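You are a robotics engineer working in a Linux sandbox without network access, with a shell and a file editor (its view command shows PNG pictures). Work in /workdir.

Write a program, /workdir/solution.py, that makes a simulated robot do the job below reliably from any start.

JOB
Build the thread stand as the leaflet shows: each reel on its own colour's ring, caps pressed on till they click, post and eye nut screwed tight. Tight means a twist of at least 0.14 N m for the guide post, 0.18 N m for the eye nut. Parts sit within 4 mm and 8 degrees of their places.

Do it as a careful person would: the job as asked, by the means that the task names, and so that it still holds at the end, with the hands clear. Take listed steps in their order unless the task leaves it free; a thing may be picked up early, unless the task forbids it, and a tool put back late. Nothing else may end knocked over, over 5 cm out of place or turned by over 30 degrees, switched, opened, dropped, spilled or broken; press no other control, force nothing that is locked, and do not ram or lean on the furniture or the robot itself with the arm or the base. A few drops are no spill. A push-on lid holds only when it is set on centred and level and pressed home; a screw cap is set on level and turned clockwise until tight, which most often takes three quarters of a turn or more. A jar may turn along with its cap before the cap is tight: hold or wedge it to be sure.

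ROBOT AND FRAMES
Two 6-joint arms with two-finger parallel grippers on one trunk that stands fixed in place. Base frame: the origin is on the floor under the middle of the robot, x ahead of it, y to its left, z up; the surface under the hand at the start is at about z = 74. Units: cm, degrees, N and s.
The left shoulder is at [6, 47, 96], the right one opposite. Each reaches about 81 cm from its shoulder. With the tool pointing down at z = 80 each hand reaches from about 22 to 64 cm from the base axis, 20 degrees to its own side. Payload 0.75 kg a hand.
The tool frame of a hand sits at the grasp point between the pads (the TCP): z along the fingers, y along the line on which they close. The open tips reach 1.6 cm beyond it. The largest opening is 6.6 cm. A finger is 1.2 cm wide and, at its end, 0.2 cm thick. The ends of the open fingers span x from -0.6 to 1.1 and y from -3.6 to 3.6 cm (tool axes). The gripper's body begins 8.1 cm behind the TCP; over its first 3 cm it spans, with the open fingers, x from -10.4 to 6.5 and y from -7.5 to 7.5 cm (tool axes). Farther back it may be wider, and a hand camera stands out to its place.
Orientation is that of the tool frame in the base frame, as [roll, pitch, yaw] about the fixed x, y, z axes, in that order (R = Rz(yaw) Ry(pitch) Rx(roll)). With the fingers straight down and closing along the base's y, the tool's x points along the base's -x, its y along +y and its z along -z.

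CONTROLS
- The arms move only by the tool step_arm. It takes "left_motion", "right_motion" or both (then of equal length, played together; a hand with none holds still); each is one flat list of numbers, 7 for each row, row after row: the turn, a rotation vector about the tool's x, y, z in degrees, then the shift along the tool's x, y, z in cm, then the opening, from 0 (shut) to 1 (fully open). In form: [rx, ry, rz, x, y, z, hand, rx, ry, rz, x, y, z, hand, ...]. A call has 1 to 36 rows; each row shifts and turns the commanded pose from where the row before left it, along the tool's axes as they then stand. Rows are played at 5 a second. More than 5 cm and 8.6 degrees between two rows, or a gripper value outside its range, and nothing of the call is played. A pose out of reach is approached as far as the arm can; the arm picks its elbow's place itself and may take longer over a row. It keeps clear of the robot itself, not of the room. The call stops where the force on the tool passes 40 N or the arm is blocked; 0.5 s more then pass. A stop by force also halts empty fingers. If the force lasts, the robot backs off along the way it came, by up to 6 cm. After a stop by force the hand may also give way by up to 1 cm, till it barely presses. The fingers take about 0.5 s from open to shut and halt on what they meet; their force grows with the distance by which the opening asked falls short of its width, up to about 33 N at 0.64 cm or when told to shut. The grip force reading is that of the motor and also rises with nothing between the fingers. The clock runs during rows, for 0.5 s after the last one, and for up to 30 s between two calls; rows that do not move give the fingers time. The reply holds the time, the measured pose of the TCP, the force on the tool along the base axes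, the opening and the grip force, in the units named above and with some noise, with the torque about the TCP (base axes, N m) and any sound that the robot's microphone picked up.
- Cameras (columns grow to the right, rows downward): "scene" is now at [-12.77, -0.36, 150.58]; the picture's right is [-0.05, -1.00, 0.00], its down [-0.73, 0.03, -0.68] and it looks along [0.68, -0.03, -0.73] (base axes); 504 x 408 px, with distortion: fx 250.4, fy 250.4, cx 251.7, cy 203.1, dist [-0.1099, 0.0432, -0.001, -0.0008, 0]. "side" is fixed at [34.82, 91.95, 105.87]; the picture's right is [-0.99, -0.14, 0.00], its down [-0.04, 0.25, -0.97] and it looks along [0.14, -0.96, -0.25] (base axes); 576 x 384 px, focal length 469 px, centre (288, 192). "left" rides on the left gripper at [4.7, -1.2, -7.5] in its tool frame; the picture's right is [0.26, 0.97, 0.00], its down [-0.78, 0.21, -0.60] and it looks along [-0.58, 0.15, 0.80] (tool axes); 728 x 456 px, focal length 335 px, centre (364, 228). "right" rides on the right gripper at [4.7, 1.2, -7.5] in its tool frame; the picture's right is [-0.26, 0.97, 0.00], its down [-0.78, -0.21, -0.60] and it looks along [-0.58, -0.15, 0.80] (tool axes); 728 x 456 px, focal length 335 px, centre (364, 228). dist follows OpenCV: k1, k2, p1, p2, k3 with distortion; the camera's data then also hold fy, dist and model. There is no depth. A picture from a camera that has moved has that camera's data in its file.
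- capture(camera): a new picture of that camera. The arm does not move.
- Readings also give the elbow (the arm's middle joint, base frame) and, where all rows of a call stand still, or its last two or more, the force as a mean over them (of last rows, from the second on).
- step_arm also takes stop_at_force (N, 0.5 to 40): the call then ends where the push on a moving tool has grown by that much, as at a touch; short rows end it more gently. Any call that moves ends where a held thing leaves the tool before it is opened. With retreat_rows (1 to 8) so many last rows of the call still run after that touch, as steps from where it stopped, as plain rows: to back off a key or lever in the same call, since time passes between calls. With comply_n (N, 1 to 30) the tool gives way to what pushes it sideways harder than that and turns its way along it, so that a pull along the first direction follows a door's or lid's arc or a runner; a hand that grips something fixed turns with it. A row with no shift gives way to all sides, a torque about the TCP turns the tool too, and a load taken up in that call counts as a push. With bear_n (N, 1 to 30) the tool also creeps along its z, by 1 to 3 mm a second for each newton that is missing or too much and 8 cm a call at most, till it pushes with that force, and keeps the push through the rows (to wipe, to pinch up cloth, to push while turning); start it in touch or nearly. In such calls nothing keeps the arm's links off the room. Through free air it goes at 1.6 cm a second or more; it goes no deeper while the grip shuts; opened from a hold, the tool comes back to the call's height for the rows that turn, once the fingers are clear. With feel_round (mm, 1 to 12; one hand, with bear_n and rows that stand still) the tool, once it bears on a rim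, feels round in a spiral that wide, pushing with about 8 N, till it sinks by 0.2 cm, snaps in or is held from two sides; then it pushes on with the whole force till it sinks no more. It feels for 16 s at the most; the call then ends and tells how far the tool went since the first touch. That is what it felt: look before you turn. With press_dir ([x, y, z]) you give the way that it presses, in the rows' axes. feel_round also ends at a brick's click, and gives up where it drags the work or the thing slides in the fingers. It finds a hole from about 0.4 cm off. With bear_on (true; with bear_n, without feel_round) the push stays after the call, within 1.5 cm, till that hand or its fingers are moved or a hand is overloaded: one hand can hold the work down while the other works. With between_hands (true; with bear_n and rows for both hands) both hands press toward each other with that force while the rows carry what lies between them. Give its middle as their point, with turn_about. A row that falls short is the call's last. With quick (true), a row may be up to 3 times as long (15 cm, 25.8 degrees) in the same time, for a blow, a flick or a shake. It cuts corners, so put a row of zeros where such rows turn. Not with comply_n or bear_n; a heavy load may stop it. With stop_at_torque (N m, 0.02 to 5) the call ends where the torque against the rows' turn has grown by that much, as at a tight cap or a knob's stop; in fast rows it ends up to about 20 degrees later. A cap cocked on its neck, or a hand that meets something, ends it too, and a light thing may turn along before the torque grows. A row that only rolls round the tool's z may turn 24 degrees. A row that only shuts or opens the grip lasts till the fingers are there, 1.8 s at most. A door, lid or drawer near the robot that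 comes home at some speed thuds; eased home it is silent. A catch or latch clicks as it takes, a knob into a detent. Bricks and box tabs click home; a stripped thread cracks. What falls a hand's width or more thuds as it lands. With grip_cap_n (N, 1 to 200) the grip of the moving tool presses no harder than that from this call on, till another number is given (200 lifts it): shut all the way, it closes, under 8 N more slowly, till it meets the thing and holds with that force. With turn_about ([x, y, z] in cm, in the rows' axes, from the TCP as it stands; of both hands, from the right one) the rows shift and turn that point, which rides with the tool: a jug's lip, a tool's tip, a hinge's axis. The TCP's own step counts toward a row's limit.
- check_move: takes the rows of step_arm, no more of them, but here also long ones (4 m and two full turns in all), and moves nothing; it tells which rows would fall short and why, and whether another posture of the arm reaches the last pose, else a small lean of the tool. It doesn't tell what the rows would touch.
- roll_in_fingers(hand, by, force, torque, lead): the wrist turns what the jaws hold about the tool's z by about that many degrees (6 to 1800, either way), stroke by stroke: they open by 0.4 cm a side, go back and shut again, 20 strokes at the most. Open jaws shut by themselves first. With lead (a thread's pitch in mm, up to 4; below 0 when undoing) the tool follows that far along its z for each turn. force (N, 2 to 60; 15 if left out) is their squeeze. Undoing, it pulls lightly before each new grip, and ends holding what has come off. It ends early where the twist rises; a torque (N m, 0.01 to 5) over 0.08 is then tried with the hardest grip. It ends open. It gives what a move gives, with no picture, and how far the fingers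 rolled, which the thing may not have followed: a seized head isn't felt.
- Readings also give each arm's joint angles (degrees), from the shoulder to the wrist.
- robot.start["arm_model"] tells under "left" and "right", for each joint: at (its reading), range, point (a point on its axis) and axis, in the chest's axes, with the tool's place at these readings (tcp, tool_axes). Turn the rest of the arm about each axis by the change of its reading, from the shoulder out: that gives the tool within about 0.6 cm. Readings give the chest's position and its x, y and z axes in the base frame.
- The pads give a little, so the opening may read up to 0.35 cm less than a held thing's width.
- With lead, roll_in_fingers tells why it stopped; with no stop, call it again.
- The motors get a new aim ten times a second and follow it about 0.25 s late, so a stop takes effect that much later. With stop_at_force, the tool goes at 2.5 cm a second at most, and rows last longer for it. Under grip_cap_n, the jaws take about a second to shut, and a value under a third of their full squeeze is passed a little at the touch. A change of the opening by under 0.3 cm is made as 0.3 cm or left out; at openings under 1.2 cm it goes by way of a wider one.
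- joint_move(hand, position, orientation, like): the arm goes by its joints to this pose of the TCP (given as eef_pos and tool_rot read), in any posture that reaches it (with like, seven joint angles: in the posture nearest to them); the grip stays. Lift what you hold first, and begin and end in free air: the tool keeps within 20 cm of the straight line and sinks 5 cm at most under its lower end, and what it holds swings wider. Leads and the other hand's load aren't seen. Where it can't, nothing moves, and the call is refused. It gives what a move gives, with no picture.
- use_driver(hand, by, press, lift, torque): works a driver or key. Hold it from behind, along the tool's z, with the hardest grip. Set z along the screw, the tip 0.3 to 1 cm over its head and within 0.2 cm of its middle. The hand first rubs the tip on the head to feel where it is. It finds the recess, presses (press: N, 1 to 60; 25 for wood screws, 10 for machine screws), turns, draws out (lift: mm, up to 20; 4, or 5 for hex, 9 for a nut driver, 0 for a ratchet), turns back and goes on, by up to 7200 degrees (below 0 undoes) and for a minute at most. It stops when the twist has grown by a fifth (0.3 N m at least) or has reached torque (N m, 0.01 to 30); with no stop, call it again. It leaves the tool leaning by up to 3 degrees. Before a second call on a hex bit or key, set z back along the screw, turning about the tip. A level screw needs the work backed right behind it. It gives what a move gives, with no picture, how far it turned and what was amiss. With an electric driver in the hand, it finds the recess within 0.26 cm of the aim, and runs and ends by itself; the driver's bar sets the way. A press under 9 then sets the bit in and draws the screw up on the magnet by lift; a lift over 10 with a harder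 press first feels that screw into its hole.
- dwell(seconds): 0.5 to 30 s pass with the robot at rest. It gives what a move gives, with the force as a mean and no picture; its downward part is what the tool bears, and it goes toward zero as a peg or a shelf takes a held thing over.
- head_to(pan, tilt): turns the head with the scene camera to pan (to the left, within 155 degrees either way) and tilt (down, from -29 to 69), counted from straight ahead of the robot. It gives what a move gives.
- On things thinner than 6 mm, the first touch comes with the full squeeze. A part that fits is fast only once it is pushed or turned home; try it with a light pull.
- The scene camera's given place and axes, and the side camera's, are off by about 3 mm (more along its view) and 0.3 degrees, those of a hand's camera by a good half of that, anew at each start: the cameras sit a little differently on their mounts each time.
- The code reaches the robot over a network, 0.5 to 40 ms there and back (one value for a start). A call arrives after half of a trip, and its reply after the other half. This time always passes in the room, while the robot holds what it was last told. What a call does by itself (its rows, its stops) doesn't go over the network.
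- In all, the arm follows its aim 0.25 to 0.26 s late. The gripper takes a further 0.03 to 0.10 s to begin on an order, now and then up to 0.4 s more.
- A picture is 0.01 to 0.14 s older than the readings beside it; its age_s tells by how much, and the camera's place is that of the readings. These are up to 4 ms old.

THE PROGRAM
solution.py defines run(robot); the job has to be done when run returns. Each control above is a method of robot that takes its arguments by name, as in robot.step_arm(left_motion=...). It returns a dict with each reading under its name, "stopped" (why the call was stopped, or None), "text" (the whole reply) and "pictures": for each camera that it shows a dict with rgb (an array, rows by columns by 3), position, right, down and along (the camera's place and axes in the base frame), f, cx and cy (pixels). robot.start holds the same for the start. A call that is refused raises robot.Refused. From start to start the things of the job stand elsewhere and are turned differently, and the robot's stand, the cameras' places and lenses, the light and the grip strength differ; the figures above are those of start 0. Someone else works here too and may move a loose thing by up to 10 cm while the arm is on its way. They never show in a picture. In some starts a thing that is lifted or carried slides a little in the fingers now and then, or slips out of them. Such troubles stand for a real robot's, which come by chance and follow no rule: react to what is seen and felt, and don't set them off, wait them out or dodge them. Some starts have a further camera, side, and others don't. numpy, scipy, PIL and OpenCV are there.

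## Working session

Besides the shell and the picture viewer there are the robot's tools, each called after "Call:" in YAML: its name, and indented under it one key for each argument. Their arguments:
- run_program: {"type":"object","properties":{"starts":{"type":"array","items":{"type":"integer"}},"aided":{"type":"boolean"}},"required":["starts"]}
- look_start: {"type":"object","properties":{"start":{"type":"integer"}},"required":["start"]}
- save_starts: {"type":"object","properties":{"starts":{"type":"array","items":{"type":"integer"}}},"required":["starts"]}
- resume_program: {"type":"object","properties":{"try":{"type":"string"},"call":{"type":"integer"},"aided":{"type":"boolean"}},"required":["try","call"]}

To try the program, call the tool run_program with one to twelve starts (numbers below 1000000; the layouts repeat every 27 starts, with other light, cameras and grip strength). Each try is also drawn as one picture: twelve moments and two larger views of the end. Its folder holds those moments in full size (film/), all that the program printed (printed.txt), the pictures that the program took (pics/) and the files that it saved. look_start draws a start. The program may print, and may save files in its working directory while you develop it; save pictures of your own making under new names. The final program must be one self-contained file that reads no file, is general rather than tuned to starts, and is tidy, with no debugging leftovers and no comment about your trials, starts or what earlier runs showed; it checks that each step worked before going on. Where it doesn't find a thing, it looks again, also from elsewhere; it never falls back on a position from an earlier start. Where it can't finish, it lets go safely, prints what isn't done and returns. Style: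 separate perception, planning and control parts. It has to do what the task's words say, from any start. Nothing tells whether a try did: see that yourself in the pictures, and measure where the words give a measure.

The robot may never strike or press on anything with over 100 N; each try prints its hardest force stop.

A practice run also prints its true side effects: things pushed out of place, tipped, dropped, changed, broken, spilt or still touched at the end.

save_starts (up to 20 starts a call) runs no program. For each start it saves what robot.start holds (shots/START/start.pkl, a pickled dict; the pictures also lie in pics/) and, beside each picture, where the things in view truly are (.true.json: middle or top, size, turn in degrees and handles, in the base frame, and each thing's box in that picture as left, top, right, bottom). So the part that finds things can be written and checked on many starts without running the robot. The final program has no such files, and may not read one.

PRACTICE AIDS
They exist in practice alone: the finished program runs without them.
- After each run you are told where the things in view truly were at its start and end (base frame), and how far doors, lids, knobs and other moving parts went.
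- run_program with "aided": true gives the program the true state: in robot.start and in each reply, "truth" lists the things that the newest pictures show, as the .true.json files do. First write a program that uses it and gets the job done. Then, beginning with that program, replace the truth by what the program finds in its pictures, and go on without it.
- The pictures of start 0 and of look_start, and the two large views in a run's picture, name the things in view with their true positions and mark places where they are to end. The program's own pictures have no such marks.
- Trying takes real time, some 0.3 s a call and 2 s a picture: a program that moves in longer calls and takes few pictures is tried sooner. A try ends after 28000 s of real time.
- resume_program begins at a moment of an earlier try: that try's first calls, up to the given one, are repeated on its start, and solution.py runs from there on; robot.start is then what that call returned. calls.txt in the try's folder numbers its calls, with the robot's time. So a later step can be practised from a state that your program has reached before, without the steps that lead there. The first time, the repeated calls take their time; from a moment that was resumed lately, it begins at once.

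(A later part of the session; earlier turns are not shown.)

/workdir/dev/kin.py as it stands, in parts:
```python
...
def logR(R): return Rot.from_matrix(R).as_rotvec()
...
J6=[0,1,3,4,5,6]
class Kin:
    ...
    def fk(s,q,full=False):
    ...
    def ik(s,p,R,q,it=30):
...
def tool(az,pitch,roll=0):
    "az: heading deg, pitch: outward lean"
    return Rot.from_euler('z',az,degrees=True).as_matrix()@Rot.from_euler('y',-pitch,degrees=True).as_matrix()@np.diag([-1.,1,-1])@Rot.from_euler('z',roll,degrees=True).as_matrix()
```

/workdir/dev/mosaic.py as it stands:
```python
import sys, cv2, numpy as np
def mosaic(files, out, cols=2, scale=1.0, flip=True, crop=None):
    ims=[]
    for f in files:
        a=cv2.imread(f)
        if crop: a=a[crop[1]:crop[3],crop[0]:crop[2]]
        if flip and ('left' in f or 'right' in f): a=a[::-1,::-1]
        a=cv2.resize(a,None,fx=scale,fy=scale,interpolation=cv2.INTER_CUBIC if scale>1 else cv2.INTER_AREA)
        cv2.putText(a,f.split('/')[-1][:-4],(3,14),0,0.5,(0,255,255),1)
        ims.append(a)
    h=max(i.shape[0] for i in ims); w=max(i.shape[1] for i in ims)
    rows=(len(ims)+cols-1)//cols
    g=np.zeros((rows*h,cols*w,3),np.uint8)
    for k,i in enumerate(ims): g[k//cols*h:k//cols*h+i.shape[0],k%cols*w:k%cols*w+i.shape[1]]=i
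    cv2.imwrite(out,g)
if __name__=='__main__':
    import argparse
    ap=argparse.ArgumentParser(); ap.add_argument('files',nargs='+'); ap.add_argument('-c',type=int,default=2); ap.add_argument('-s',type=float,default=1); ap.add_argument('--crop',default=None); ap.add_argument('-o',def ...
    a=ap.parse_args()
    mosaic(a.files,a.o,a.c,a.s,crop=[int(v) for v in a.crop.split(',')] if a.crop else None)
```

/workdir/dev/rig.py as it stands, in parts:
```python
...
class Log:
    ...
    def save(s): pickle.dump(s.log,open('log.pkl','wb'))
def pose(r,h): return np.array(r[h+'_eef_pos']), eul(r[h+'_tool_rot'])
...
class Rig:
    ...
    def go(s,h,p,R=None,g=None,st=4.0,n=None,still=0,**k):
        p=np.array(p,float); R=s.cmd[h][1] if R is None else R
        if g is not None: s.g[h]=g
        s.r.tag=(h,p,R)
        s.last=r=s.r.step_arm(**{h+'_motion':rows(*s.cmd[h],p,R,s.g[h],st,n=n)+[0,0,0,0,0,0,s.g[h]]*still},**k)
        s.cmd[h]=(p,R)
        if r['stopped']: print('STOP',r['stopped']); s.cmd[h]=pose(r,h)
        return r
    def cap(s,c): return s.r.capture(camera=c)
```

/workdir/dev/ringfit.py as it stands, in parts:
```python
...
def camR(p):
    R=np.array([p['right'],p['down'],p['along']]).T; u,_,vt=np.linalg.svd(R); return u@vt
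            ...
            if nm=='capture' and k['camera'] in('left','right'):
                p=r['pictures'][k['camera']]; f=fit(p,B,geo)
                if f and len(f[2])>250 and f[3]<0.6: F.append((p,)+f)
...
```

```bash
cd /workdir/dev; cat > cal3.py <<'E'
from ringfit import *
np.set_printoptions(precision=2,suppress=True,linewidth=220)
B=np.array([47.5,2.5,78.1]); D=pickle.load(open('/tmp/cal.pkl','rb'))
def lever(K,q):
    p,R,J,P,A=K.fk(q,True); g=np.array([0,0,-1.])
    pts=[P[2],P[4],p-12*R[:,2]]
    return np.array([[np.cross(X-P[i],g)@A[i] for X in pts] for i in range(6)])
for key,V in D.items():
    m=[(d['pose'][1].T@(d['cam']['position']-d['pose'][0]), d['pose'][1].T@camR(d['cam'])) for d in V]
    mp=np.median([a for a,b in m],0); mR=Rot.from_matrix([b for a,b in m]).mean().as_matrix()
    print(key,mp.round(3).tolist(),np.degrees(logR(mR)).round(3).tolist(),np.std([a for a,b in m],0))
    for d in V:
        R=camR(d['cam'])@mR.T; p=d['cam']['position']-R@mp
        d['q'],_=d['K'].ik(p,R,d['q']); d['m']=(mp,mR); d['lev']=lever(d['K'],d['q'])
def run(terms,starts=(27,54)):
    print('==',terms)
    for s in starts:
        names=[('base',4,[3,3,.3,3]),('sc',1,10)]
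        for h in'lr':
            names+=[(h+'off',6,3),(h+'cam',6,[.2,.2,.2,.2,.2,.2])]
            if 'sag' in terms: names+=[(h+'sag',4,2)]
            if 'mount' in terms: names+=[(h+'mount',5,1)]
            if 'len' in terms: names+=[(h+'len',2,1)]
            if 'gain' in terms: names+=[(h+'gain',6,2)]
            if 'back' in terms: names+=[(h+'back',6,1)]
        idx={};i=0;sig=[]
        for n,k,sg in names: idx[n]=slice(i,i+k); i+=k; sig+=list(np.broadcast_to(sg,k))
        sig=np.array(sig,float)
        def res(v,split=False):
            o=[];P={n:v[s_] for n,s_ in idx.items()}
            Rb=rv([0,0,np.radians(P['base'][3])]); Bt=B+P['base'][:3]
            for h in('left','right'):
              H=h[0]
              for d in D[s,h]:
                dq=np.radians(P[H+'off']).copy()
                if 'sag' in terms:
                    w=np.radians(P[H+'sag']);l=d['lev']; dq[1]+=w[0]*(0.5*l[1,0]+0.5*l[1,1]+l[1,2])/80; dq[2]+=w[1]*(0.4*l[2,1]+l[2,2])/45; dq[4]+=w[2]*l[4,2]/8; dq[3]+=w[3]*l[3,2]/8
                if 'gain' in terms: dq+=P[H+'gain']/100*(d['q']-d['K'].q0)
                if 'back' in terms: dq+=np.radians(P[H+'back'])*np.tanh(d['dq']/0.03)
                p,R,J,PP,A=d['K'].fk(d['q']+dq,True)
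                if 'len' in terms: p=p+P[H+'len'][0]*(PP[2]-PP[1])/30+P[H+'len'][1]*(PP[4]-PP[2])/30
                if 'mount' in terms:
                    Rm=rv(np.radians(np.r_[P[H+'mount'][3:],0])); p=PP[1]+Rm@(p-PP[1])+P[H+'mount'][:3]; R=Rm@R
                c=p+R@(d['m'][0]+P[H+'cam'][:3]); Rc=R@rv(np.radians(P[H+'cam'][3:]))@d['m'][1]
                e=Rc.T@(Bt-c)-d['R'].T@(B-d['c'])*(1+P['sc'][0]/100)
                o.append(np.r_[e*[1,1,0.5]/0.03,np.degrees(logR(Rc.T@Rb@d['R']))/0.15])
            o=np.array(o)
            if split: return o,P
            return np.r_[o.ravel(),v/sig]
        v=least_squares(res,np.zeros(i),loss='soft_l1').x; o,P=res(v,True); n=len(D[s,'left'])
        print(s,{k:x.round(2).tolist() for k,x in P.items()})
        print('   rms',np.sqrt((o[:n]**2).mean(0))*[.3,.3,.6,.15,.15,.15],np.sqrt((o[n:]**2).mean(0))*[.3,.3,.6,.15,.15,.15])
if __name__=='__main__':
  run([]); run(['sag']); run(['sag','mount'],(54,)); run(['sag','len'],(54,)); run(['sag','gain'],(54,)); run(['sag','back'],(54,))
E
python3 cal3.py
```

```text
(0, 'left') [4.763, -1.249, -7.61] [-31.11, -23.96, 72.527] [0.02 0.03 0.02]
(0, 'right') [4.699, 1.271, -7.681] [-25.698, -33.429, 100.898] [0.02 0.02 0.02]
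(27, 'left') [4.722, -1.284, -7.587] [-31.207, -23.996, 72.452] [0.03 0.02 0.02]
(27, 'right') [4.735, 1.258, -7.628] [-25.644, -33.419, 100.786] [0.03 0.02 0.02]
(54, 'left') [4.681, -1.303, -7.598] [-31.098, -23.929, 72.472] [0.04 0.03 0.02]
(54, 'right') [4.684, 1.227, -7.673] [-25.765, -33.342, 100.835] [0.03 0.03 0.02]
(81, 'left') [4.662, -1.236, -7.592] [-31.168, -24.054, 72.497] [0.02 0.03 0.02]
(81, 'right') [4.667, 1.242, -7.657] [-25.585, -33.423, 100.843] [0.02 0.03 0.01]
== []
27 {'base': [0.54, -0.47, 0.28, -0.46], 'sc': [-6.4], 'loff': [0.6, 0.1, -0.01, -0.13, -2.94, 0.37], 'lcam': [-0.06, -0.1, -0.02, 0.04, 0.12, 0.01], 'roff': [0.79, 0.26, -0.36, -3.55, -0.2, 0.1], 'rcam': [-0.31, -0.03, -0.04, -0.04, -0.02, -0.0]}
   rms [0.3  0.18 0.3  0.05 0.04 0.06] [0.33 0.25 0.21 0.08 0.06 0.06]
54 {'base': [0.55, -0.5, 0.42, -0.43], 'sc': [-6.48], 'loff': [0.56, 0.06, -0.11, -0.12, -2.87, 0.67], 'lcam': [-0.08, -0.1, -0.1, 0.01, 0.1, 0.01], 'roff': [0.77, 0.26, -0.36, -3.64, -0.14, -0.04], 'rcam': [-0.15, 0.03, 0.0, -0.05, 0.18, -0.0]}
   rms [0.26 0.25 0.25 0.03 0.04 0.04] [0.22 0.17 0.23 0.06 0.06 0.05]
== ['sag']
27 {'base': [0.61, -0.44, 0.13, -0.44], 'sc': [-6.41], 'loff': [0.53, 0.43, -0.1, -0.12, -2.98, 0.34], 'lcam': [-0.04, -0.09, 0.03, 0.03, 0.06, 0.01], 'lsag': [-0.17, 0.05, -0.08, 0.23], 'roff': [0.75, 0.36, -0.38, -3.56, -0.32, 0.07], 'rcam': [-0.32, -0.05, 0.08, -0.05, -0.02, 0.0], 'rsag': [-0.03, -0.01, 0.3, 0.16]}
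   rms [0.25 0.16 0.25 0.05 0.03 0.05] [0.3  0.25 0.2  0.08 0.06 0.06]
54 {'base': [0.63, -0.49, 0.24, -0.42], 'sc': [-6.43], 'loff': [0.5, 0.29, 0.08, -0.13, -2.9, 0.62], 'lcam': [-0.06, -0.09, -0.0, 0.02, 0.07, 0.01], 'lsag': [-0.11, -0.29, 0.09, 0.23], 'roff': [0.71, 0.4, -0.38, -3.63, -0.21, -0.09], 'rcam': [-0.14, 0.01, 0.12, -0.06, 0.13, -0.0], 'rsag': [-0.07, -0.01, 0.21, 0.41]}
   rms [0.23 0.23 0.21 0.04 0.05 0.04] [0.17 0.17 0.22 0.06 0.04 0.05]
== ['sag', 'mount']
54 {'base': [0.58, -0.48, 0.04, -0.4], 'sc': [-6.42], 'loff': [0.45, 0.07, 0.13, -0.12, -2.85, 0.59], 'lcam': [-0.05, -0.08, -0.05, 0.03, 0.04, 0.0], 'lsag': [-0.07, -0.32, 0.04, 0.16], 'lmount': [-0.07, -0.06, -0.26, 0.12, 0.07], 'roff': [0.68, -0.09, -0.16, -3.69, -0.17, -0.14], 'rcam': [-0.1, 0.03, 0.09, 0.03, 0.08, -0.0], 'rsag': [0.04, -0.07, 0.12, 0.29], 'rmount': [0.01, 0.11, -0.23, -0.11, 0.32]}
   rms [0.23 0.23 0.21 0.04 0.05 0.04] [0.18 0.13 0.2  0.03 0.04 0.03]
== ['sag', 'len']
54 {'base': [0.69, -0.5, 0.24, -0.42], 'sc': [-6.36], 'loff': [0.47, 0.2, 0.11, -0.13, -2.89, 0.6], 'lcam': [-0.05, -0.08, 0.01, 0.02, 0.07, 0.0], 'lsag': [-0.06, -0.27, 0.09, 0.23], 'llen': [0.02, 0.05], 'roff': [0.67, 0.18, -0.32, -3.64, -0.21, -0.12], 'rcam': [-0.13, -0.0, 0.13, -0.08, 0.13, -0.0], 'rsag': [0.03, 0.09, 0.17, 0.43], 'rlen': [0.02, 0.08]}
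   rms [0.23 0.24 0.21 0.04 0.05 0.04] [0.17 0.16 0.22 0.06 0.04 0.04]
== ['sag', 'gain']
54 {'base': [0.67, -0.5, 0.21, -0.44], 'sc': [-6.17], 'loff': [0.52, 0.32, -0.13, -0.13, -2.73, 0.54], 'lcam': [-0.05, -0.08, 0.02, 0.02, 0.06, 0.0], 'lsag': [-0.22, -0.17, 0.17, 0.11], 'lgain': [0.21, 0.57, 0.37, -0.31, 0.25, -0.08], 'roff': [0.71, -0.0, -0.22, -3.63, -0.08, -0.09], 'rcam': [-0.12, 0.01, 0.13, -0.06, 0.12, -0.0], 'rsag': [0.29, -0.22, 0.32, 0.71], 'rgain': [0.27, -0.1, 0.26, 0.33, 0.22, -0.01]}
   rms [0.22 0.22 0.2  0.04 0.04 0.04] [0.17 0.17 0.22 0.06 0.04 0.05]
== ['sag', 'back']
54 {'base': [0.63, -0.49, 0.26, -0.43], 'sc': [-6.44], 'loff': [0.52, 0.29, 0.0, -0.14, -2.87, 0.64], 'lcam': [-0.07, -0.08, 0.0, 0.02, 0.06, 0.0], 'lsag': [-0.13, -0.19, 0.07, 0.16], 'lback': [0.0, 0.02, 0.0, -0.02, -0.01, -0.04], 'roff': [0.71, 0.34, -0.35, -3.64, -0.18, -0.08], 'rcam': [-0.16, 0.01, 0.13, -0.06, 0.12, -0.0], 'rsag': [-0.04, -0.02, 0.21, 0.28], 'rback': [0.01, 0.0, 0.0, -0.02, -0.0, -0.0]}
   rms [0.22 0.2  0.22 0.04 0.04 0.03] [0.13 0.15 0.22 0.06 0.04 0.04]
```

```bash
cd /workdir
cat > /tmp/a.py <<'E'
import sys; sys.path.insert(0,'/workdir/dev')
from ringfit import *
np.set_printoptions(precision=2,suppress=True,linewidth=220)
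S={}
for h in('left','right'):
    ims=[]
    for n in range(40):
        s=pickle.load(open(f'/workdir/shots/{n}/start.pkl','rb')); p=s['pictures'][h]; ims.append(p['rgb'])
        pp,R=pose(s,h)
        if n<4: print(h,n,R.T@(p['position']-pp),np.degrees(logR(R.T@camR(p))),p['cx'],p['cy'],s[h+'_grip_width'])
    ims=np.array(ims); S[h]=np.hstack([np.percentile(ims,90,axis=0),255*np.repeat((ims.max(-1)<60).mean(0)[...,None],3,2)])
cv2.imwrite('/workdir/view/m.png',np.vstack([S['left'],S['right']])[...,::-1])
E
python3 /tmp/a.py
cat > solution.py <<'E'
import sys; sys.path.insert(0,'/workdir/dev')
from rig import *
np.set_printoptions(precision=2,suppress=True,linewidth=220)
def run(robot):
    g=Rig(robot); h='left'
    g.go('right',[30,-45,100],tool(0,0))
    R=tool(-45,25); P=np.array([42,5,92.])
    def show(t):
        p,Rm=pose(g.last,h); c=g.cmd[h]; print(t,'cmd-P',(c[0]-P)*10,'meas-P',(p-P)*10,'rot',np.degrees(logR(Rm@R.T)),g.last[h+'_ft_force'],g.last['time'])
    g.go(h,P,R); show('arrive')
    for t in(0.5,1,3): g.last=g.r.dwell(seconds=t); show('dwell')
    for i in range(6):
        p,Rm=pose(g.last,h); g.go(h,g.cmd[h][0]+P-p,R@Rm.T@g.cmd[h][1]); show('corr')
    for d in([0,0,-.1],)*6+([0,0,.2],)*6+([.1,0,0],)*6:
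        g.go(h,g.cmd[h][0]+d); show('step')
    g.go(h,[30,20,100],tool(0,0))
    for w in(1,0.75,0.5,0.39,0.21,0.0):
        r=g.go(h,[30,20,100],g=w,still=2); print(w,r['left_grip_width'],r['left_gripper_force']); g.cap(h)
    g.go(h,[30,5,100],tool(-90,80),g=0.4)
    g.go('right',[33,-9,99],tool(90,40)); g.cap('right'); g.cap('left')
    g.go(h,[30,5,100],tool(-90,80,90)); g.cap('right')
    g.go(h,[30,5,100],g=0); g.cap('right')
    g.r.save()
E
```

```text
left 0 [ 4.78 -1.17 -7.61] [-31.16 -23.94  72.5 ] 364.0 228.0 6.6
left 1 [ 4.75 -1.22 -7.58] [-31.37 -23.95  72.43] 364.0 228.0 6.59
left 2 [ 4.74 -1.31 -7.57] [-31.16 -23.95  72.44] 364.0 228.0 6.6
left 3 [ 4.77 -1.29 -7.61] [-31.19 -23.93  72.29] 364.0 228.0 6.6
right 0 [ 4.74  1.25 -7.66] [-25.7  -33.27 100.95] 364.0 228.0 6.6
right 1 [ 4.71  1.22 -7.68] [-25.81 -33.29 100.77] 364.0 228.0 6.59
right 2 [ 4.69  1.22 -7.65] [-25.63 -33.38 100.81] 364.0 228.0 6.6
right 3 [ 4.69  1.25 -7.7 ] [-25.73 -33.29 100.76] 364.0 228.0 6.6[ WARN:0@2.406] global loadsave.cpp:1063 imwrite_ Unsupported depth image for selected encoder is fallbacked to CV_8U.
```

Call:
run_program:
  starts: [54]

```text
start 54: the program ran to its end; ended at 48 s after 50 calls; force stops 0; side effects: none; picture: runs/005_start54/film.png
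truly, at the start (base frame, cm): thread stand base middle [47.5, 2.5, 77.2], turned -90.0 degrees; spindle middle [51.5, 31.5, 79.4], turned -90.0 degrees; teal silk reel middle [40.9, -11.1, 76.5], turned -2.0 degrees; spindle middle [51.5, 26.5, 79.4], turned -90.0 degrees; silver silk reel middle [55.5, 31.4, 76.5], turned -2.0 degrees; spindle middle [51.5, 21.5, 79.4], turned -90.0 degrees; blue silk reel middle [38.4, 36.9, 76.5], turned 69.0 degrees; spindle middle [51.5, 16.5, 79.4], turned -90.0 degrees; green silk reel middle [31.0, -12.7, 76.5], turned -3.0 degrees; tension disc middle [55.4, -21.7, 75.5], turned -169.0 degrees; reel cap middle [46.6, 24.1, 75.7], turned 33.0 degrees; reel cap middle [38.1, 41.8, 74.6], turned -128.0 degrees; reel cap middle [57.9, -26.7, 75.7], turned 164.0 degrees; reel cap middle [46.2, -25.9, 75.7], turned 78.0 degrees; guide post middle [51.5, -11.5, 82.7], turned -90.0 degrees; eye nut middle [51.9, -31.7, 76.4], turned -133.0 degrees
truly, at the end (base frame, cm): thread stand base middle [47.5, 2.5, 77.2], turned -90.0 degrees; spindle middle [51.5, 31.5, 79.4], turned -90.0 degrees; teal silk reel middle [40.9, -11.1, 76.5], turned -2.0 degrees; spindle middle [51.5, 26.5, 79.4], turned -90.0 degrees; silver silk reel middle [55.5, 31.4, 76.5], turned -2.0 degrees; spindle middle [51.5, 21.5, 79.4], turned -90.0 degrees; blue silk reel middle [38.4, 36.9, 76.5], turned 69.0 degrees; spindle middle [51.5, 16.5, 79.4], turned -90.0 degrees; green silk reel middle [31.0, -12.7, 76.5], turned -3.0 degrees; tension disc middle [55.4, -21.7, 75.5], turned -169.0 degrees; reel cap middle [46.6, 24.1, 75.7], turned 33.0 degrees; reel cap middle [38.1, 41.8, 74.6], turned -128.0 degrees; reel cap middle [57.9, -26.7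, 75.7], turned 164.0 degrees; reel cap middle [46.2, -25.9, 75.7], turned 78.0 degrees; guide post middle [51.5, -11.5, 82.7], turned -90.0 degrees; eye nut middle [51.9, -31.7, 76.4], turned -133.0 degrees
[-0.67  0.1  -0.06] [0.2, -1.0, 2.4] 7.1
dwell cmd-P [0. 0. 0.] meas-P [-0.7 -3.   5.2] rot [-0.6   0.17 -0.15] [-0.3, -0.4, 1.3] 10.6
corr cmd-P [ 0.7  3.  -5.2] meas-P [ 0.2 -1.1  1.1] rot [-0.15 -0.28 -0.26] [0.3, -0.5, 1.8] 11.4
corr cmd-P [ 0.5  4.1 -6.3] meas-P [-0.4 -0.1 -0.9] rot [ 0.06 -0.2  -0.12] [0.8, -2.4, 2.9] 12.1
corr cmd-P [ 0.9  4.2 -5.4] meas-P [-1.8  1.4 -4.6] rot [ 0.69  0.44 -0.02] [-3.5, 3.5, 0.3] 12.8
corr cmd-P [ 2.7  2.8 -0.8] meas-P [-1.4  0.5 -4. ] rot [ 0.28  0.28 -0.1 ] [-1.7, 2.5, 0.3] 13.6
corr cmd-P [4.1 2.3 3.2] meas-P [-0.2  0.4 -3.3] rot [ 0.28  0.28 -0.  ] [-2.9, 3.8, -2.0] 14.3
corr cmd-P [4.3 1.9 6.5] meas-P [ 0.2  0.2 -2.8] rot [0.15 0.41 0.12] [0.9, -1.0, -1.9] 15.0
step cmd-P [4.3 1.9 5.5] meas-P [ 0.2  0.6 -2.4] rot [0.08 0.34 0.12] [0.4, -2.0, -2.1] 15.9
step cmd-P [4.3 1.9 4.5] meas-P [ 0.9  0.2 -2.2] rot [-0.12  0.26  0.17] [2.2, -2.7, -1.2] 16.6
step cmd-P [4.3 1.9 3.5] meas-P [ 1.1  0.  -1.9] rot [-0.19  0.19  0.17] [1.3, -1.6, -1.0] 17.4
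step cmd-P [4.3 1.9 2.5] meas-P [ 1.7 -0.7 -1.4] rot [-0.4  -0.02  0.17] [0.2, -1.8, -0.3] 18.1
step cmd-P [4.3 1.9 1.5] meas-P [ 2.  -1.  -1.2] rot [-0.47 -0.09  0.17] [1.9, -3.4, -0.2] 18.8
step cmd-P [4.3 1.9 0.5] meas-P [ 2.2 -1.1 -1.1] rot [-0.54 -0.16  0.27] [1.6, -1.6, 0.2] 19.6
step cmd-P [4.3 1.9 2.5] meas-P [ 2.2 -1.  -1.1] rot [-0.54 -0.16  0.27] [0.4, -0.7, 0.4] 20.3
step cmd-P [4.3 1.9 4.5] meas-P [ 1.9 -0.6 -1.3] rot [-0.4  -0.02  0.27] [2.1, -2.7, -1.6] 21.0
step cmd-P [4.3 1.9 6.5] meas-P [ 1.5  0.2 -1.7] rot [-0.19  0.19  0.27] [1.4, -2.1, -2.7] 21.8
step cmd-P [4.3 1.9 8.5] meas-P [ 0.7  1.2 -2.2] rot [0.15 0.41 0.32] [-1.1, -0.4, -2.6] 22.5
step cmd-P [ 4.3  1.9 10.5] meas-P [ 0.5  1.6 -1.8] rot [0.29 0.55 0.32] [-1.6, 0.4, -3.3] 23.2
step cmd-P [ 4.3  1.9 12.5] meas-P [ 0.5  1.8 -0.8] rot [0.36 0.63 0.42] [0.6, -0.7, -3.7] 24.0
step cmd-P [ 5.3  1.9 12.5] meas-P [1.  1.2 0.4] rot [0.23 0.62 0.37] [-2.2, 0.5, -4.5] 24.7
step cmd-P [ 6.3  1.9 12.5] meas-P [1.1 1.1 0.7] rot [0.16 0.55 0.37] [-0.9, -0.2, -3.8] 25.5
step cmd-P [ 7.3  1.9 12.5] meas-P [1.8 1.4 1.4] rot [0.16 0.55 0.37] [-1.7, 0.2, -3.0] 26.2
step cmd-P [ 8.3  1.9 12.5] meas-P [2.8 1.7 2.1] rot [0.09 0.48 0.37] [-2.6, 2.4, -3.5] 26.9
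step cmd-P [ 9.3  1.9 12.5] meas-P [5.1 1.  5.7] rot [-0.19  0.33  0.43] [-2.8, 2.7, -3.4] 27.7
step cmd-P [10.3  1.9 12.5] meas-P [5.2 0.9 5.9] rot [-0.19  0.33  0.43] [-3.0, 3.2, -1.7] 28.4
1 6.6 0.0
0.75 5.0 0.0
0.5 3.3 0.2
0.39 2.6 0.0
0.21 1.4 0.0
0.0 0.0 25.7
```

View /workdir/view/m.png

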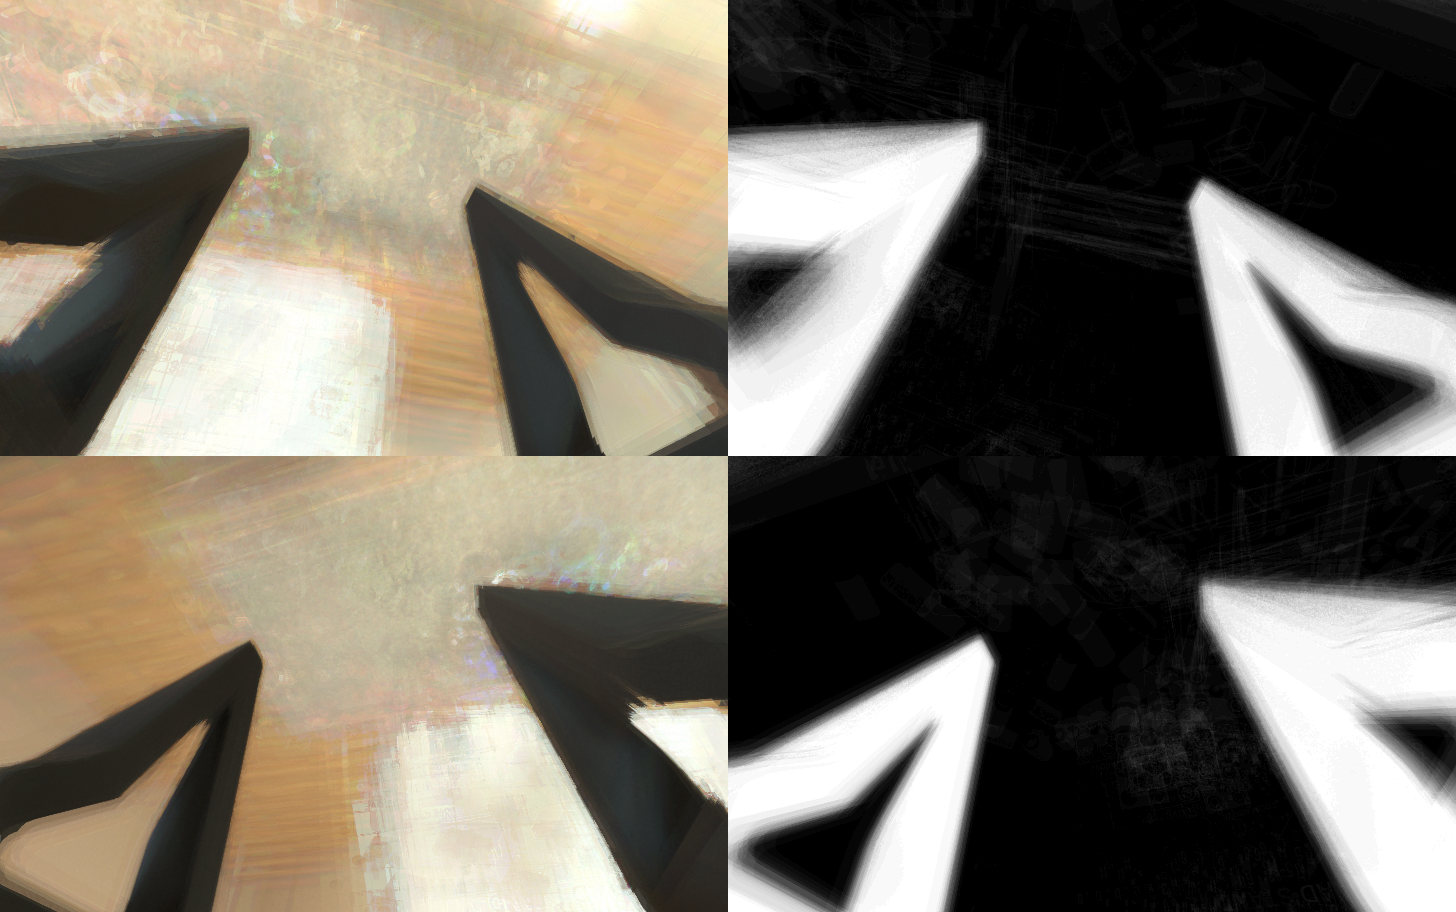

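```bash
cd /workdir/dev; cat > /tmp/a.py <<'E'
import sys; sys.path.insert(0,'/workdir/dev')
from rig import *
np.set_printoptions(precision=2,suppress=True,linewidth=200,floatmode='fixed',sign=' ')
L=pickle.load(open('/workdir/runs/005_start54/log.pkl','rb'))
st=L[0][2]; h='left'; K=Kin(st,h); q0=None
for nm,k,r,tag in L[2:30]:
    _,p,R=tag
    q=np.radians(np.array(r[h+'_joint angles'])[J6]); pm,Rm=pose(r,h)
    qc,e=K.ik(p,R,q); qm,_=K.ik(pm,Rm,q)
    if q0 is None: q0=qc; print(np.degrees(qc),np.degrees(K.q0))
    J=K.fk(q,True)[2].copy(); J[:3]/=100
    print(nm[:2],'cmd',np.degrees(qc-q0),'meas',np.degrees(qm-q0),'tau',J.T@np.r_[r[h+'_ft_force'],r[h+'_moment']],r[h+'_moment'])
E
python3 /tmp/a.py; cd /workdir/runs/005_start54/pics; ls | grep png | tr '\n' ' '; python3 /workdir/dev/mosaic.py $(ls *.png | tail -4) -o /workdir/view/m.png
```

```text
[50.20 26.37 83.35 -3.07 45.46  6.82] [60.62 17.89 64.73 -0.04 98.57 60.46]
st cmd [ 0.00  0.00  0.00  0.00  0.00  0.00] meas [ 0.15 -0.28 -0.91  0.36  0.85  0.03] tau [ 0.51 -1.51 -1.34  0.19 -0.45  0.08] [-0.01, 0.06, 0.06]
dw cmd [-0.00  0.00 -0.00  0.00  0.00 -0.00] meas [ 0.12 -0.21 -0.86  0.63  0.62 -0.19] tau [ 0.25 -1.78 -1.31  0.03 -0.28  0.03] [0.14, 0.04, 0.07]
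dw cmd [-0.00  0.00 -0.00  0.00  0.00 -0.00] meas [ 0.11 -0.23 -0.76  0.63  0.53 -0.19] tau [ 0.23 -1.28 -1.05  0.05 -0.28  0.02] [0.08, 0.04, 0.04]
dw cmd [-0.00  0.00 -0.00  0.00  0.00 -0.00] meas [ 0.07 -0.17 -0.68  0.72  0.49 -0.38] tau [ 0.22 -0.65 -0.44  0.09 -0.06  0.05] [0.05, 0.06, 0.05]
st cmd [-0.07  0.19  0.66 -0.73 -0.48  0.40] meas [ 0.07 -0.04 -0.07 -0.04 -0.19 -0.18] tau [ 0.11 -1.02 -0.82  0.01 -0.26 -0.04] [-0.02, 0.03, -0.06]
st cmd [-0.14  0.23  0.72 -0.68 -0.29  0.57] meas [ 0.10 -0.01  0.24 -0.25 -0.30  0.09] tau [ 0.60 -1.57 -1.60  0.06 -0.55 -0.08] [0.11, 0.07, -0.07]
st cmd [-0.24  0.25  0.48 -0.43  0.02  0.47] meas [ 0.10  0.30  0.21 -0.17  0.32  0.14] tau [ 0.24 -0.04  1.21 -0.01  0.78 -0.06] [-0.02, -0.12, -0.03]
st cmd [-0.34 -0.05  0.28 -0.26 -0.30  0.34] meas [ 0.06  0.22  0.32  0.06 -0.15 -0.06] tau [-0.18  0.02  0.80 -0.02  0.57  0.00] [0.03, 0.04, 0.0]
st cmd [-0.40 -0.27 -0.06 -0.31 -0.15  0.39] meas [-0.03  0.33 -0.01  0.07  0.07 -0.06] tau [-0.17  1.19  1.96 -0.02  0.91  0.01] [-0.08, -0.1, 0.02]
st cmd [-0.37 -0.59 -0.06 -0.38 -0.21  0.45] meas [-0.10  0.37 -0.17  0.27  0.17 -0.09] tau [ 0.00  1.09  0.41 -0.03  0.01 -0.03] [0.09, 0.04, -0.02]
st cmd [-0.37 -0.53  0.04 -0.38 -0.37  0.46] meas [-0.13  0.24  0.00  0.27  0.04 -0.11] tau [ 0.54  1.20  0.37  0.10 -0.05 -0.02] [0.12, 0.03, 0.01]
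st cmd [-0.37 -0.47  0.13 -0.39 -0.53  0.48] meas [-0.18  0.26 -0.02  0.35 -0.17 -0.13] tau [ 0.03  0.61 -0.46 -0.01 -0.44  0.00] [0.09, 0.04, 0.02]
st cmd [-0.37 -0.40  0.22 -0.40 -0.69  0.49] meas [-0.18  0.25 -0.02  0.33 -0.25 -0.12] tau [ 0.00  0.55 -0.13  0.04 -0.21  0.03] [0.05, 0.07, 0.03]
st cmd [-0.37 -0.33  0.32 -0.41 -0.85  0.50] meas [-0.17  0.24 -0.02  0.28 -0.54 -0.07] tau [ 0.58  0.20 -0.22  0.11 -0.16 -0.02] [0.09, 0.04, -0.01]
st cmd [-0.37 -0.27  0.41 -0.42 -1.01  0.52] meas [-0.17  0.26 -0.06  0.26 -0.62 -0.06] tau [ 0.46  0.08 -0.89  0.09 -0.56 -0.03] [0.09, 0.08, -0.03]
st cmd [-0.37 -0.20  0.50 -0.43 -1.17  0.53] meas [-0.16  0.24 -0.03  0.18 -0.73  0.10] tau [-0.09 -0.09 -0.59 -0.08 -0.30 -0.02] [0.12, 0.04, 0.0]
st cmd [-0.37 -0.33  0.32 -0.41 -0.85  0.50] meas [-0.16  0.23 -0.00  0.18 -0.74  0.09] tau [ 0.14 -0.34 -0.46  0.00 -0.27 -0.04] [-0.07, -0.05, -0.05]
st cmd [-0.37 -0.47  0.13 -0.39 -0.53  0.48] meas [-0.18  0.24 -0.05  0.23 -0.51  0.05] tau [ 0.08  0.63 -0.50  0.02 -0.60  0.01] [-0.09, -0.08, 0.01]
st cmd [-0.37 -0.59 -0.06 -0.38 -0.21  0.45] meas [-0.21  0.26 -0.08  0.30 -0.20 -0.03] tau [ 0.18  1.25  0.14  0.06 -0.37  0.00] [-0.12, -0.08, -0.01]
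st cmd [-0.37 -0.72 -0.25 -0.36  0.11  0.42] meas [-0.19  0.25 -0.09  0.21  0.22  0.05] tau [ 0.58  1.37  0.98  0.19  0.20  0.02] [-0.07, -0.05, 0.02]
st cmd [-0.37 -0.85 -0.45 -0.34  0.43  0.39] meas [-0.21  0.24 -0.21  0.26  0.55 -0.01] tau [ 0.52  1.75  1.45  0.12  0.38 -0.01] [-0.07, -0.12, 0.01]
st cmd [-0.37 -0.97 -0.65 -0.32  0.75  0.37] meas [-0.21  0.20 -0.37  0.24  0.86  0.10] tau [-0.03  1.93  1.01  0.02  0.06  0.02] [-0.05, -0.06, 0.03]
st cmd [-0.47 -0.85 -0.85 -0.26  0.82  0.24] meas [-0.25  0.21 -0.61  0.39  0.97 -0.05] tau [ 0.71  2.44  2.03  0.21  0.57  0.02] [-0.07, -0.1, 0.03]
st cmd [-0.56 -0.73 -1.05 -0.20  0.90  0.11] meas [-0.25  0.17 -0.57  0.37  0.87 -0.04] tau [ 0.41  1.99  1.38  0.13  0.26  0.03] [-0.08, -0.1, 0.04]
st cmd [-0.65 -0.61 -1.25 -0.14  0.97 -0.02] meas [-0.33  0.16 -0.70  0.43  1.01 -0.16] tau [ 0.58  1.57  1.31  0.19  0.33  0.05] [-0.09, -0.11, 0.06]
st cmd [-0.75 -0.48 -1.45 -0.08  1.05 -0.15] meas [-0.45  0.15 -0.79  0.48  1.00 -0.31] tau [ 0.15  1.97  2.16  0.10  0.82  0.06] [-0.07, -0.08, 0.07]
st cmd [-0.84 -0.36 -1.65 -0.02  1.12 -0.27] meas [-0.62  0.14 -1.42  0.64  1.33 -0.50] tau [ 0.16  1.94  2.23  0.04  0.90  0.01] [-0.03, -0.1, 0.03]
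st cmd [-0.93 -0.24 -1.86  0.04  1.20 -0.40] meas [-0.62  0.16 -1.48  0.64  1.38 -0.51] tau [ 0.06  1.06  1.80  0.06  0.90  0.03] [-0.03, -0.02, 0.03]
000_left.png 000_right.png 000_scene.png 000_side.png 038_left.png 040_left.png 042_left.png 044_left.png 047_left.png 049_left.png 053_right.png 054_left.png 056_right.png 058_right.png 
```

View /workdir/view/m.png

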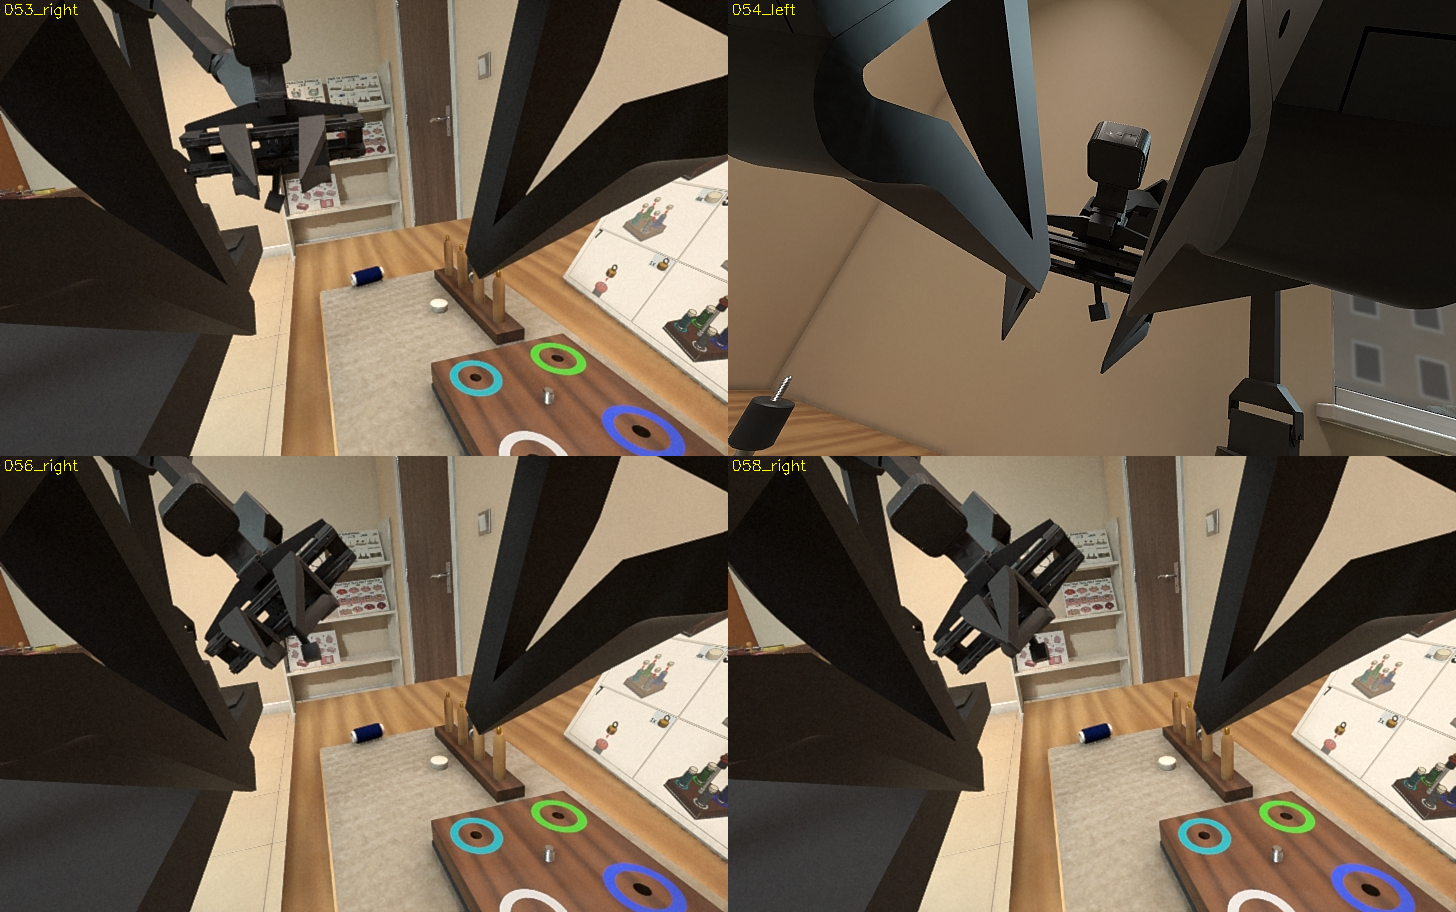

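```bash
cd /workdir/dev; cat > /tmp/a.py <<'E'
import sys; sys.path.insert(0,'/workdir/dev')
from ringfit import *
L=pickle.load(open('/workdir/runs/005_start54/log.pkl','rb'))
for nm,k,r,tag in L[-4:]:
    if nm=='step_arm': print([l for l in r['text'].split('\n') if not l.startswith(('right_','chest','head'))])
ims=[r['pictures']['left']['rgb'] for nm,k,r,tag in L if nm=='capture' and k['camera']=='left']
o=[]
for i in(0,2,3,5):
    a=(255*(ims[i]/255.)**0.5).astype(np.uint8)[...,::-1].copy()
    for x in range(0,728,100): cv2.line(a,(x,0),(x,8),(0,0,255)); cv2.putText(a,str(x),(x,20),0,0.4,(0,0,255))
    for y in range(100,456,100): cv2.line(a,(0,y),(8,y),(0,0,255)); cv2.putText(a,str(y),(10,y),0,0.4,(0,0,255))
    o.append(a)
cv2.imwrite('/workdir/view/m.png',np.vstack([np.hstack(o[:2]),np.hstack(o[2:])]))
E
python3 /tmp/a.py
```

```text
['time: 47.0', 'left_eef_pos: [29.84, 5.02, 99.88]', 'left_tool_rot: [107.4, 52.6, 13.9]', 'left_ft_force: [-3.1, 3.2, -0.9]', 'left_moment: [-0.1, 0.14, -0.04]', 'left_grip_width: 2.6', 'left_gripper_force: 0.0', 'left_joint angles: [43.1, 10.3, 0.0, 124.0, 115.1, 52.6, -175.0]', 'left_elbow: [14.2, 39.4, 124.51]', 'left hand out of reach, approached as far as the arm can: row 6 (row 6: joint 6 at its end (1 is at the shoulder); short by 0.2 cm and 8.0 degrees)', "left joints allow a turn about the tool's z of: [0.0, -350.0]"]
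['time: 47.9', 'left_eef_pos: [29.86, 5.03, 99.85]', 'left_tool_rot: [107.5, 52.3, 14.0]', 'left_ft_force: [-0.4, 1.5, -2.0]', 'left_mean force: [-1.48, 1.2, -1.83]', 'left_moment: [-0.1, 0.18, -0.01]', 'left_grip_width: 0.0', 'left_gripper_force: 25.7', 'left_joint angles: [43.1, 10.3, 0.0, 124.0, 115.1, 52.5, -175.1]', 'left_elbow: [14.2, 39.4, 124.51]', "left joints allow a turn about the tool's z of: [0.0, -350.0]"]
```

View /workdir/view/m.png

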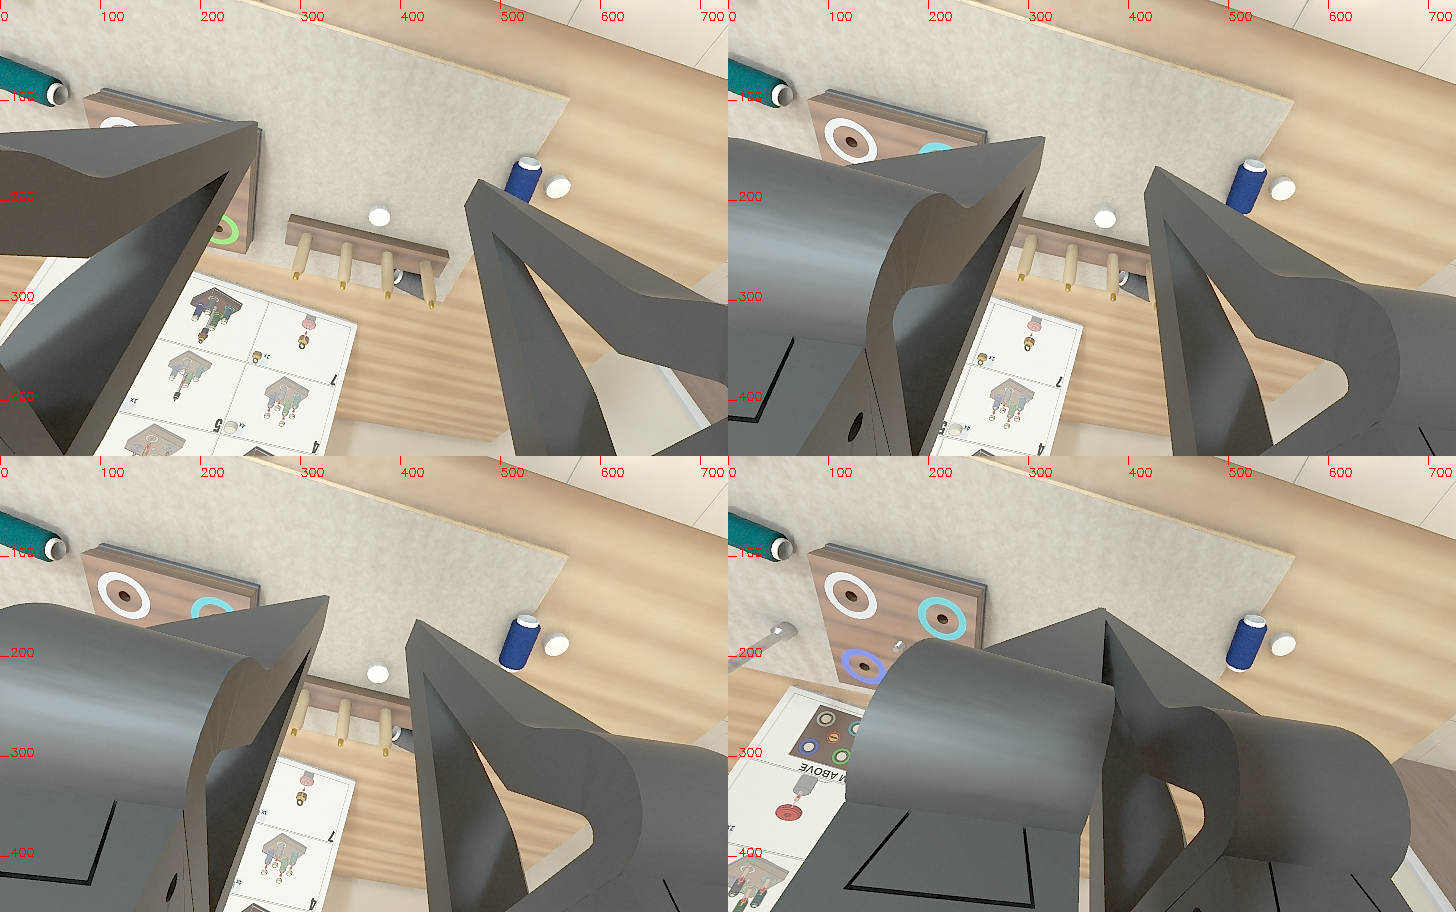

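```bash
cd /workdir/dev; cat > /tmp/a.py <<'E'
import sys; sys.path.insert(0,'/workdir/dev')
from ringfit import *
np.set_printoptions(precision=2,suppress=True,linewidth=200)
c=np.array([4.72,-1.27,-7.6]); R=rv(np.radians([-31.18,-23.97,72.46]))
def ray(u,v): return R@np.array([(u-363.5)/335.3,(v-227.5)/335.3,1])
def tri(obs):
    # obs: (u,v,w,side) ; finger frame: y measured outward from the pad plane
    A=[];b=[]
    for u,v,w,s in obs:
        d=ray(u,v)*[1,s,1]; o=c*[1,s,1]-[0,w/2,0]; d/=np.linalg.norm(d); M=np.eye(3)-np.outer(d,d); A.append(M); b.append(M@o)
    X=np.linalg.lstsq(np.vstack(A),np.concatenate(b),rcond=None)[0]; return X,np.abs(np.vstack(A)@X-np.concatenate(b)).max()
def onp(u,v,w,s):
    d=ray(u,v); return c+d*(s*w/2-c[1])/d[1]
print('tipA',tri([(479,180,6.6,1),(428,166,3.3,1),(416,163,2.6,1),(257,124,6.6,-1),(317,137,3.3,-1),(329,140,2.6,-1)]))
print('tipB',tri([(465,204,6.6,1),(417,192,3.3,1),(406,189,2.6,1),(256,149,6.6,-1),(313,163,3.3,-1),(324,166,2.6,-1)]))
print('holeTip',tri([(492,232,6.6,1),(436,217,3.3,1),(424,216,2.6,1),(228,171,6.6,-1),(297,189,3.3,-1),(311,192,2.6,-1)]))
print('knee',tri([(640,298,6.6,1),(548,277,3.3,1),(528,271,2.6,1),(105,177,6.6,-1),(236,208,3.3,-1),(263,214,2.6,-1)]))
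for p in[(479,180),(465,204),(515,455),(640,298),(728,308)]: print(p,onp(*p,6.6,1))
for p in[(417,192),(447,455),(548,277),(600,279),(650,305),(671,360),(660,410),(620,455)]: print(p,onp(*p,3.3,1))
for p in[(257,124),(256,149),(100,455),(105,177),(0,150)]: print(p,onp(*p,6.6,-1))
print('groove',tri([(118,346,2.6,-1),(65,339,3.3,-1),(297,360,0,-1)]))
E
python3 /tmp/a.py; python3 - <<'E'
import cv2
a=cv2.imread('/workdir/runs/004_start54/pics/008_side.png'); b=cv2.imread('/workdir/runs/005_start54/pics/054_left.png')[::-1,::-1]
import numpy as np
g=lambda x:(255*(x/255.)**0.5).astype(np.uint8)
cv2.imwrite('/workdir/view/m.png',np.hstack([cv2.resize(g(a[0:170,200:420]),None,fx=4,fy=4,interpolation=2),cv2.resize(g(b[100:400,250:490]),(544,680),interpolation=2)]))
E
```

```text
tipA (array([ 1.01, -0.05,  1.19]), np.float64(0.04859225514149382))
tipB (array([ 0.17, -0.06,  1.21]), np.float64(0.0800675709513195))
holeTip (array([ 0.39,  0.13, -0.54]), np.float64(0.04315844629176857))
knee (array([ 2.03,  0.57, -4.06]), np.float64(0.07889320813446243))
(479, 180) [0.93 3.3  1.27]
(465, 204) [0.   3.3  1.34]
(515, 455) [-1.47  3.3  -5.11]
(640, 298) [ 2.29  3.3  -4.49]
(728, 308) [ 2.95  3.3  -5.2 ]
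(417, 192) [0.08 1.65 1.25]
(447, 455) [-0.98  1.65 -5.42]
(548, 277) [ 2.47  1.65 -4.68]
(600, 279) [ 2.98  1.65 -5.21]
(650, 305) [ 3.19  1.65 -5.71]
(671, 360) [ 3.03  1.65 -6.12]
(660, 410) [ 2.7   1.65 -6.36]
(620, 455) [ 2.15  1.65 -6.48]
(257, 124) [ 0.81 -3.3   1.62]
(256, 149) [-0.01 -3.3   1.73]
(100, 455) [-0.94 -3.3  -5.87]
(105, 177) [ 2.58 -3.3  -4.69]
(0, 150) [ 3.27 -3.3  -5.57]
groove (array([ 2.19,  1.15, -6.13]), np.float64(0.0461744100909236))
```

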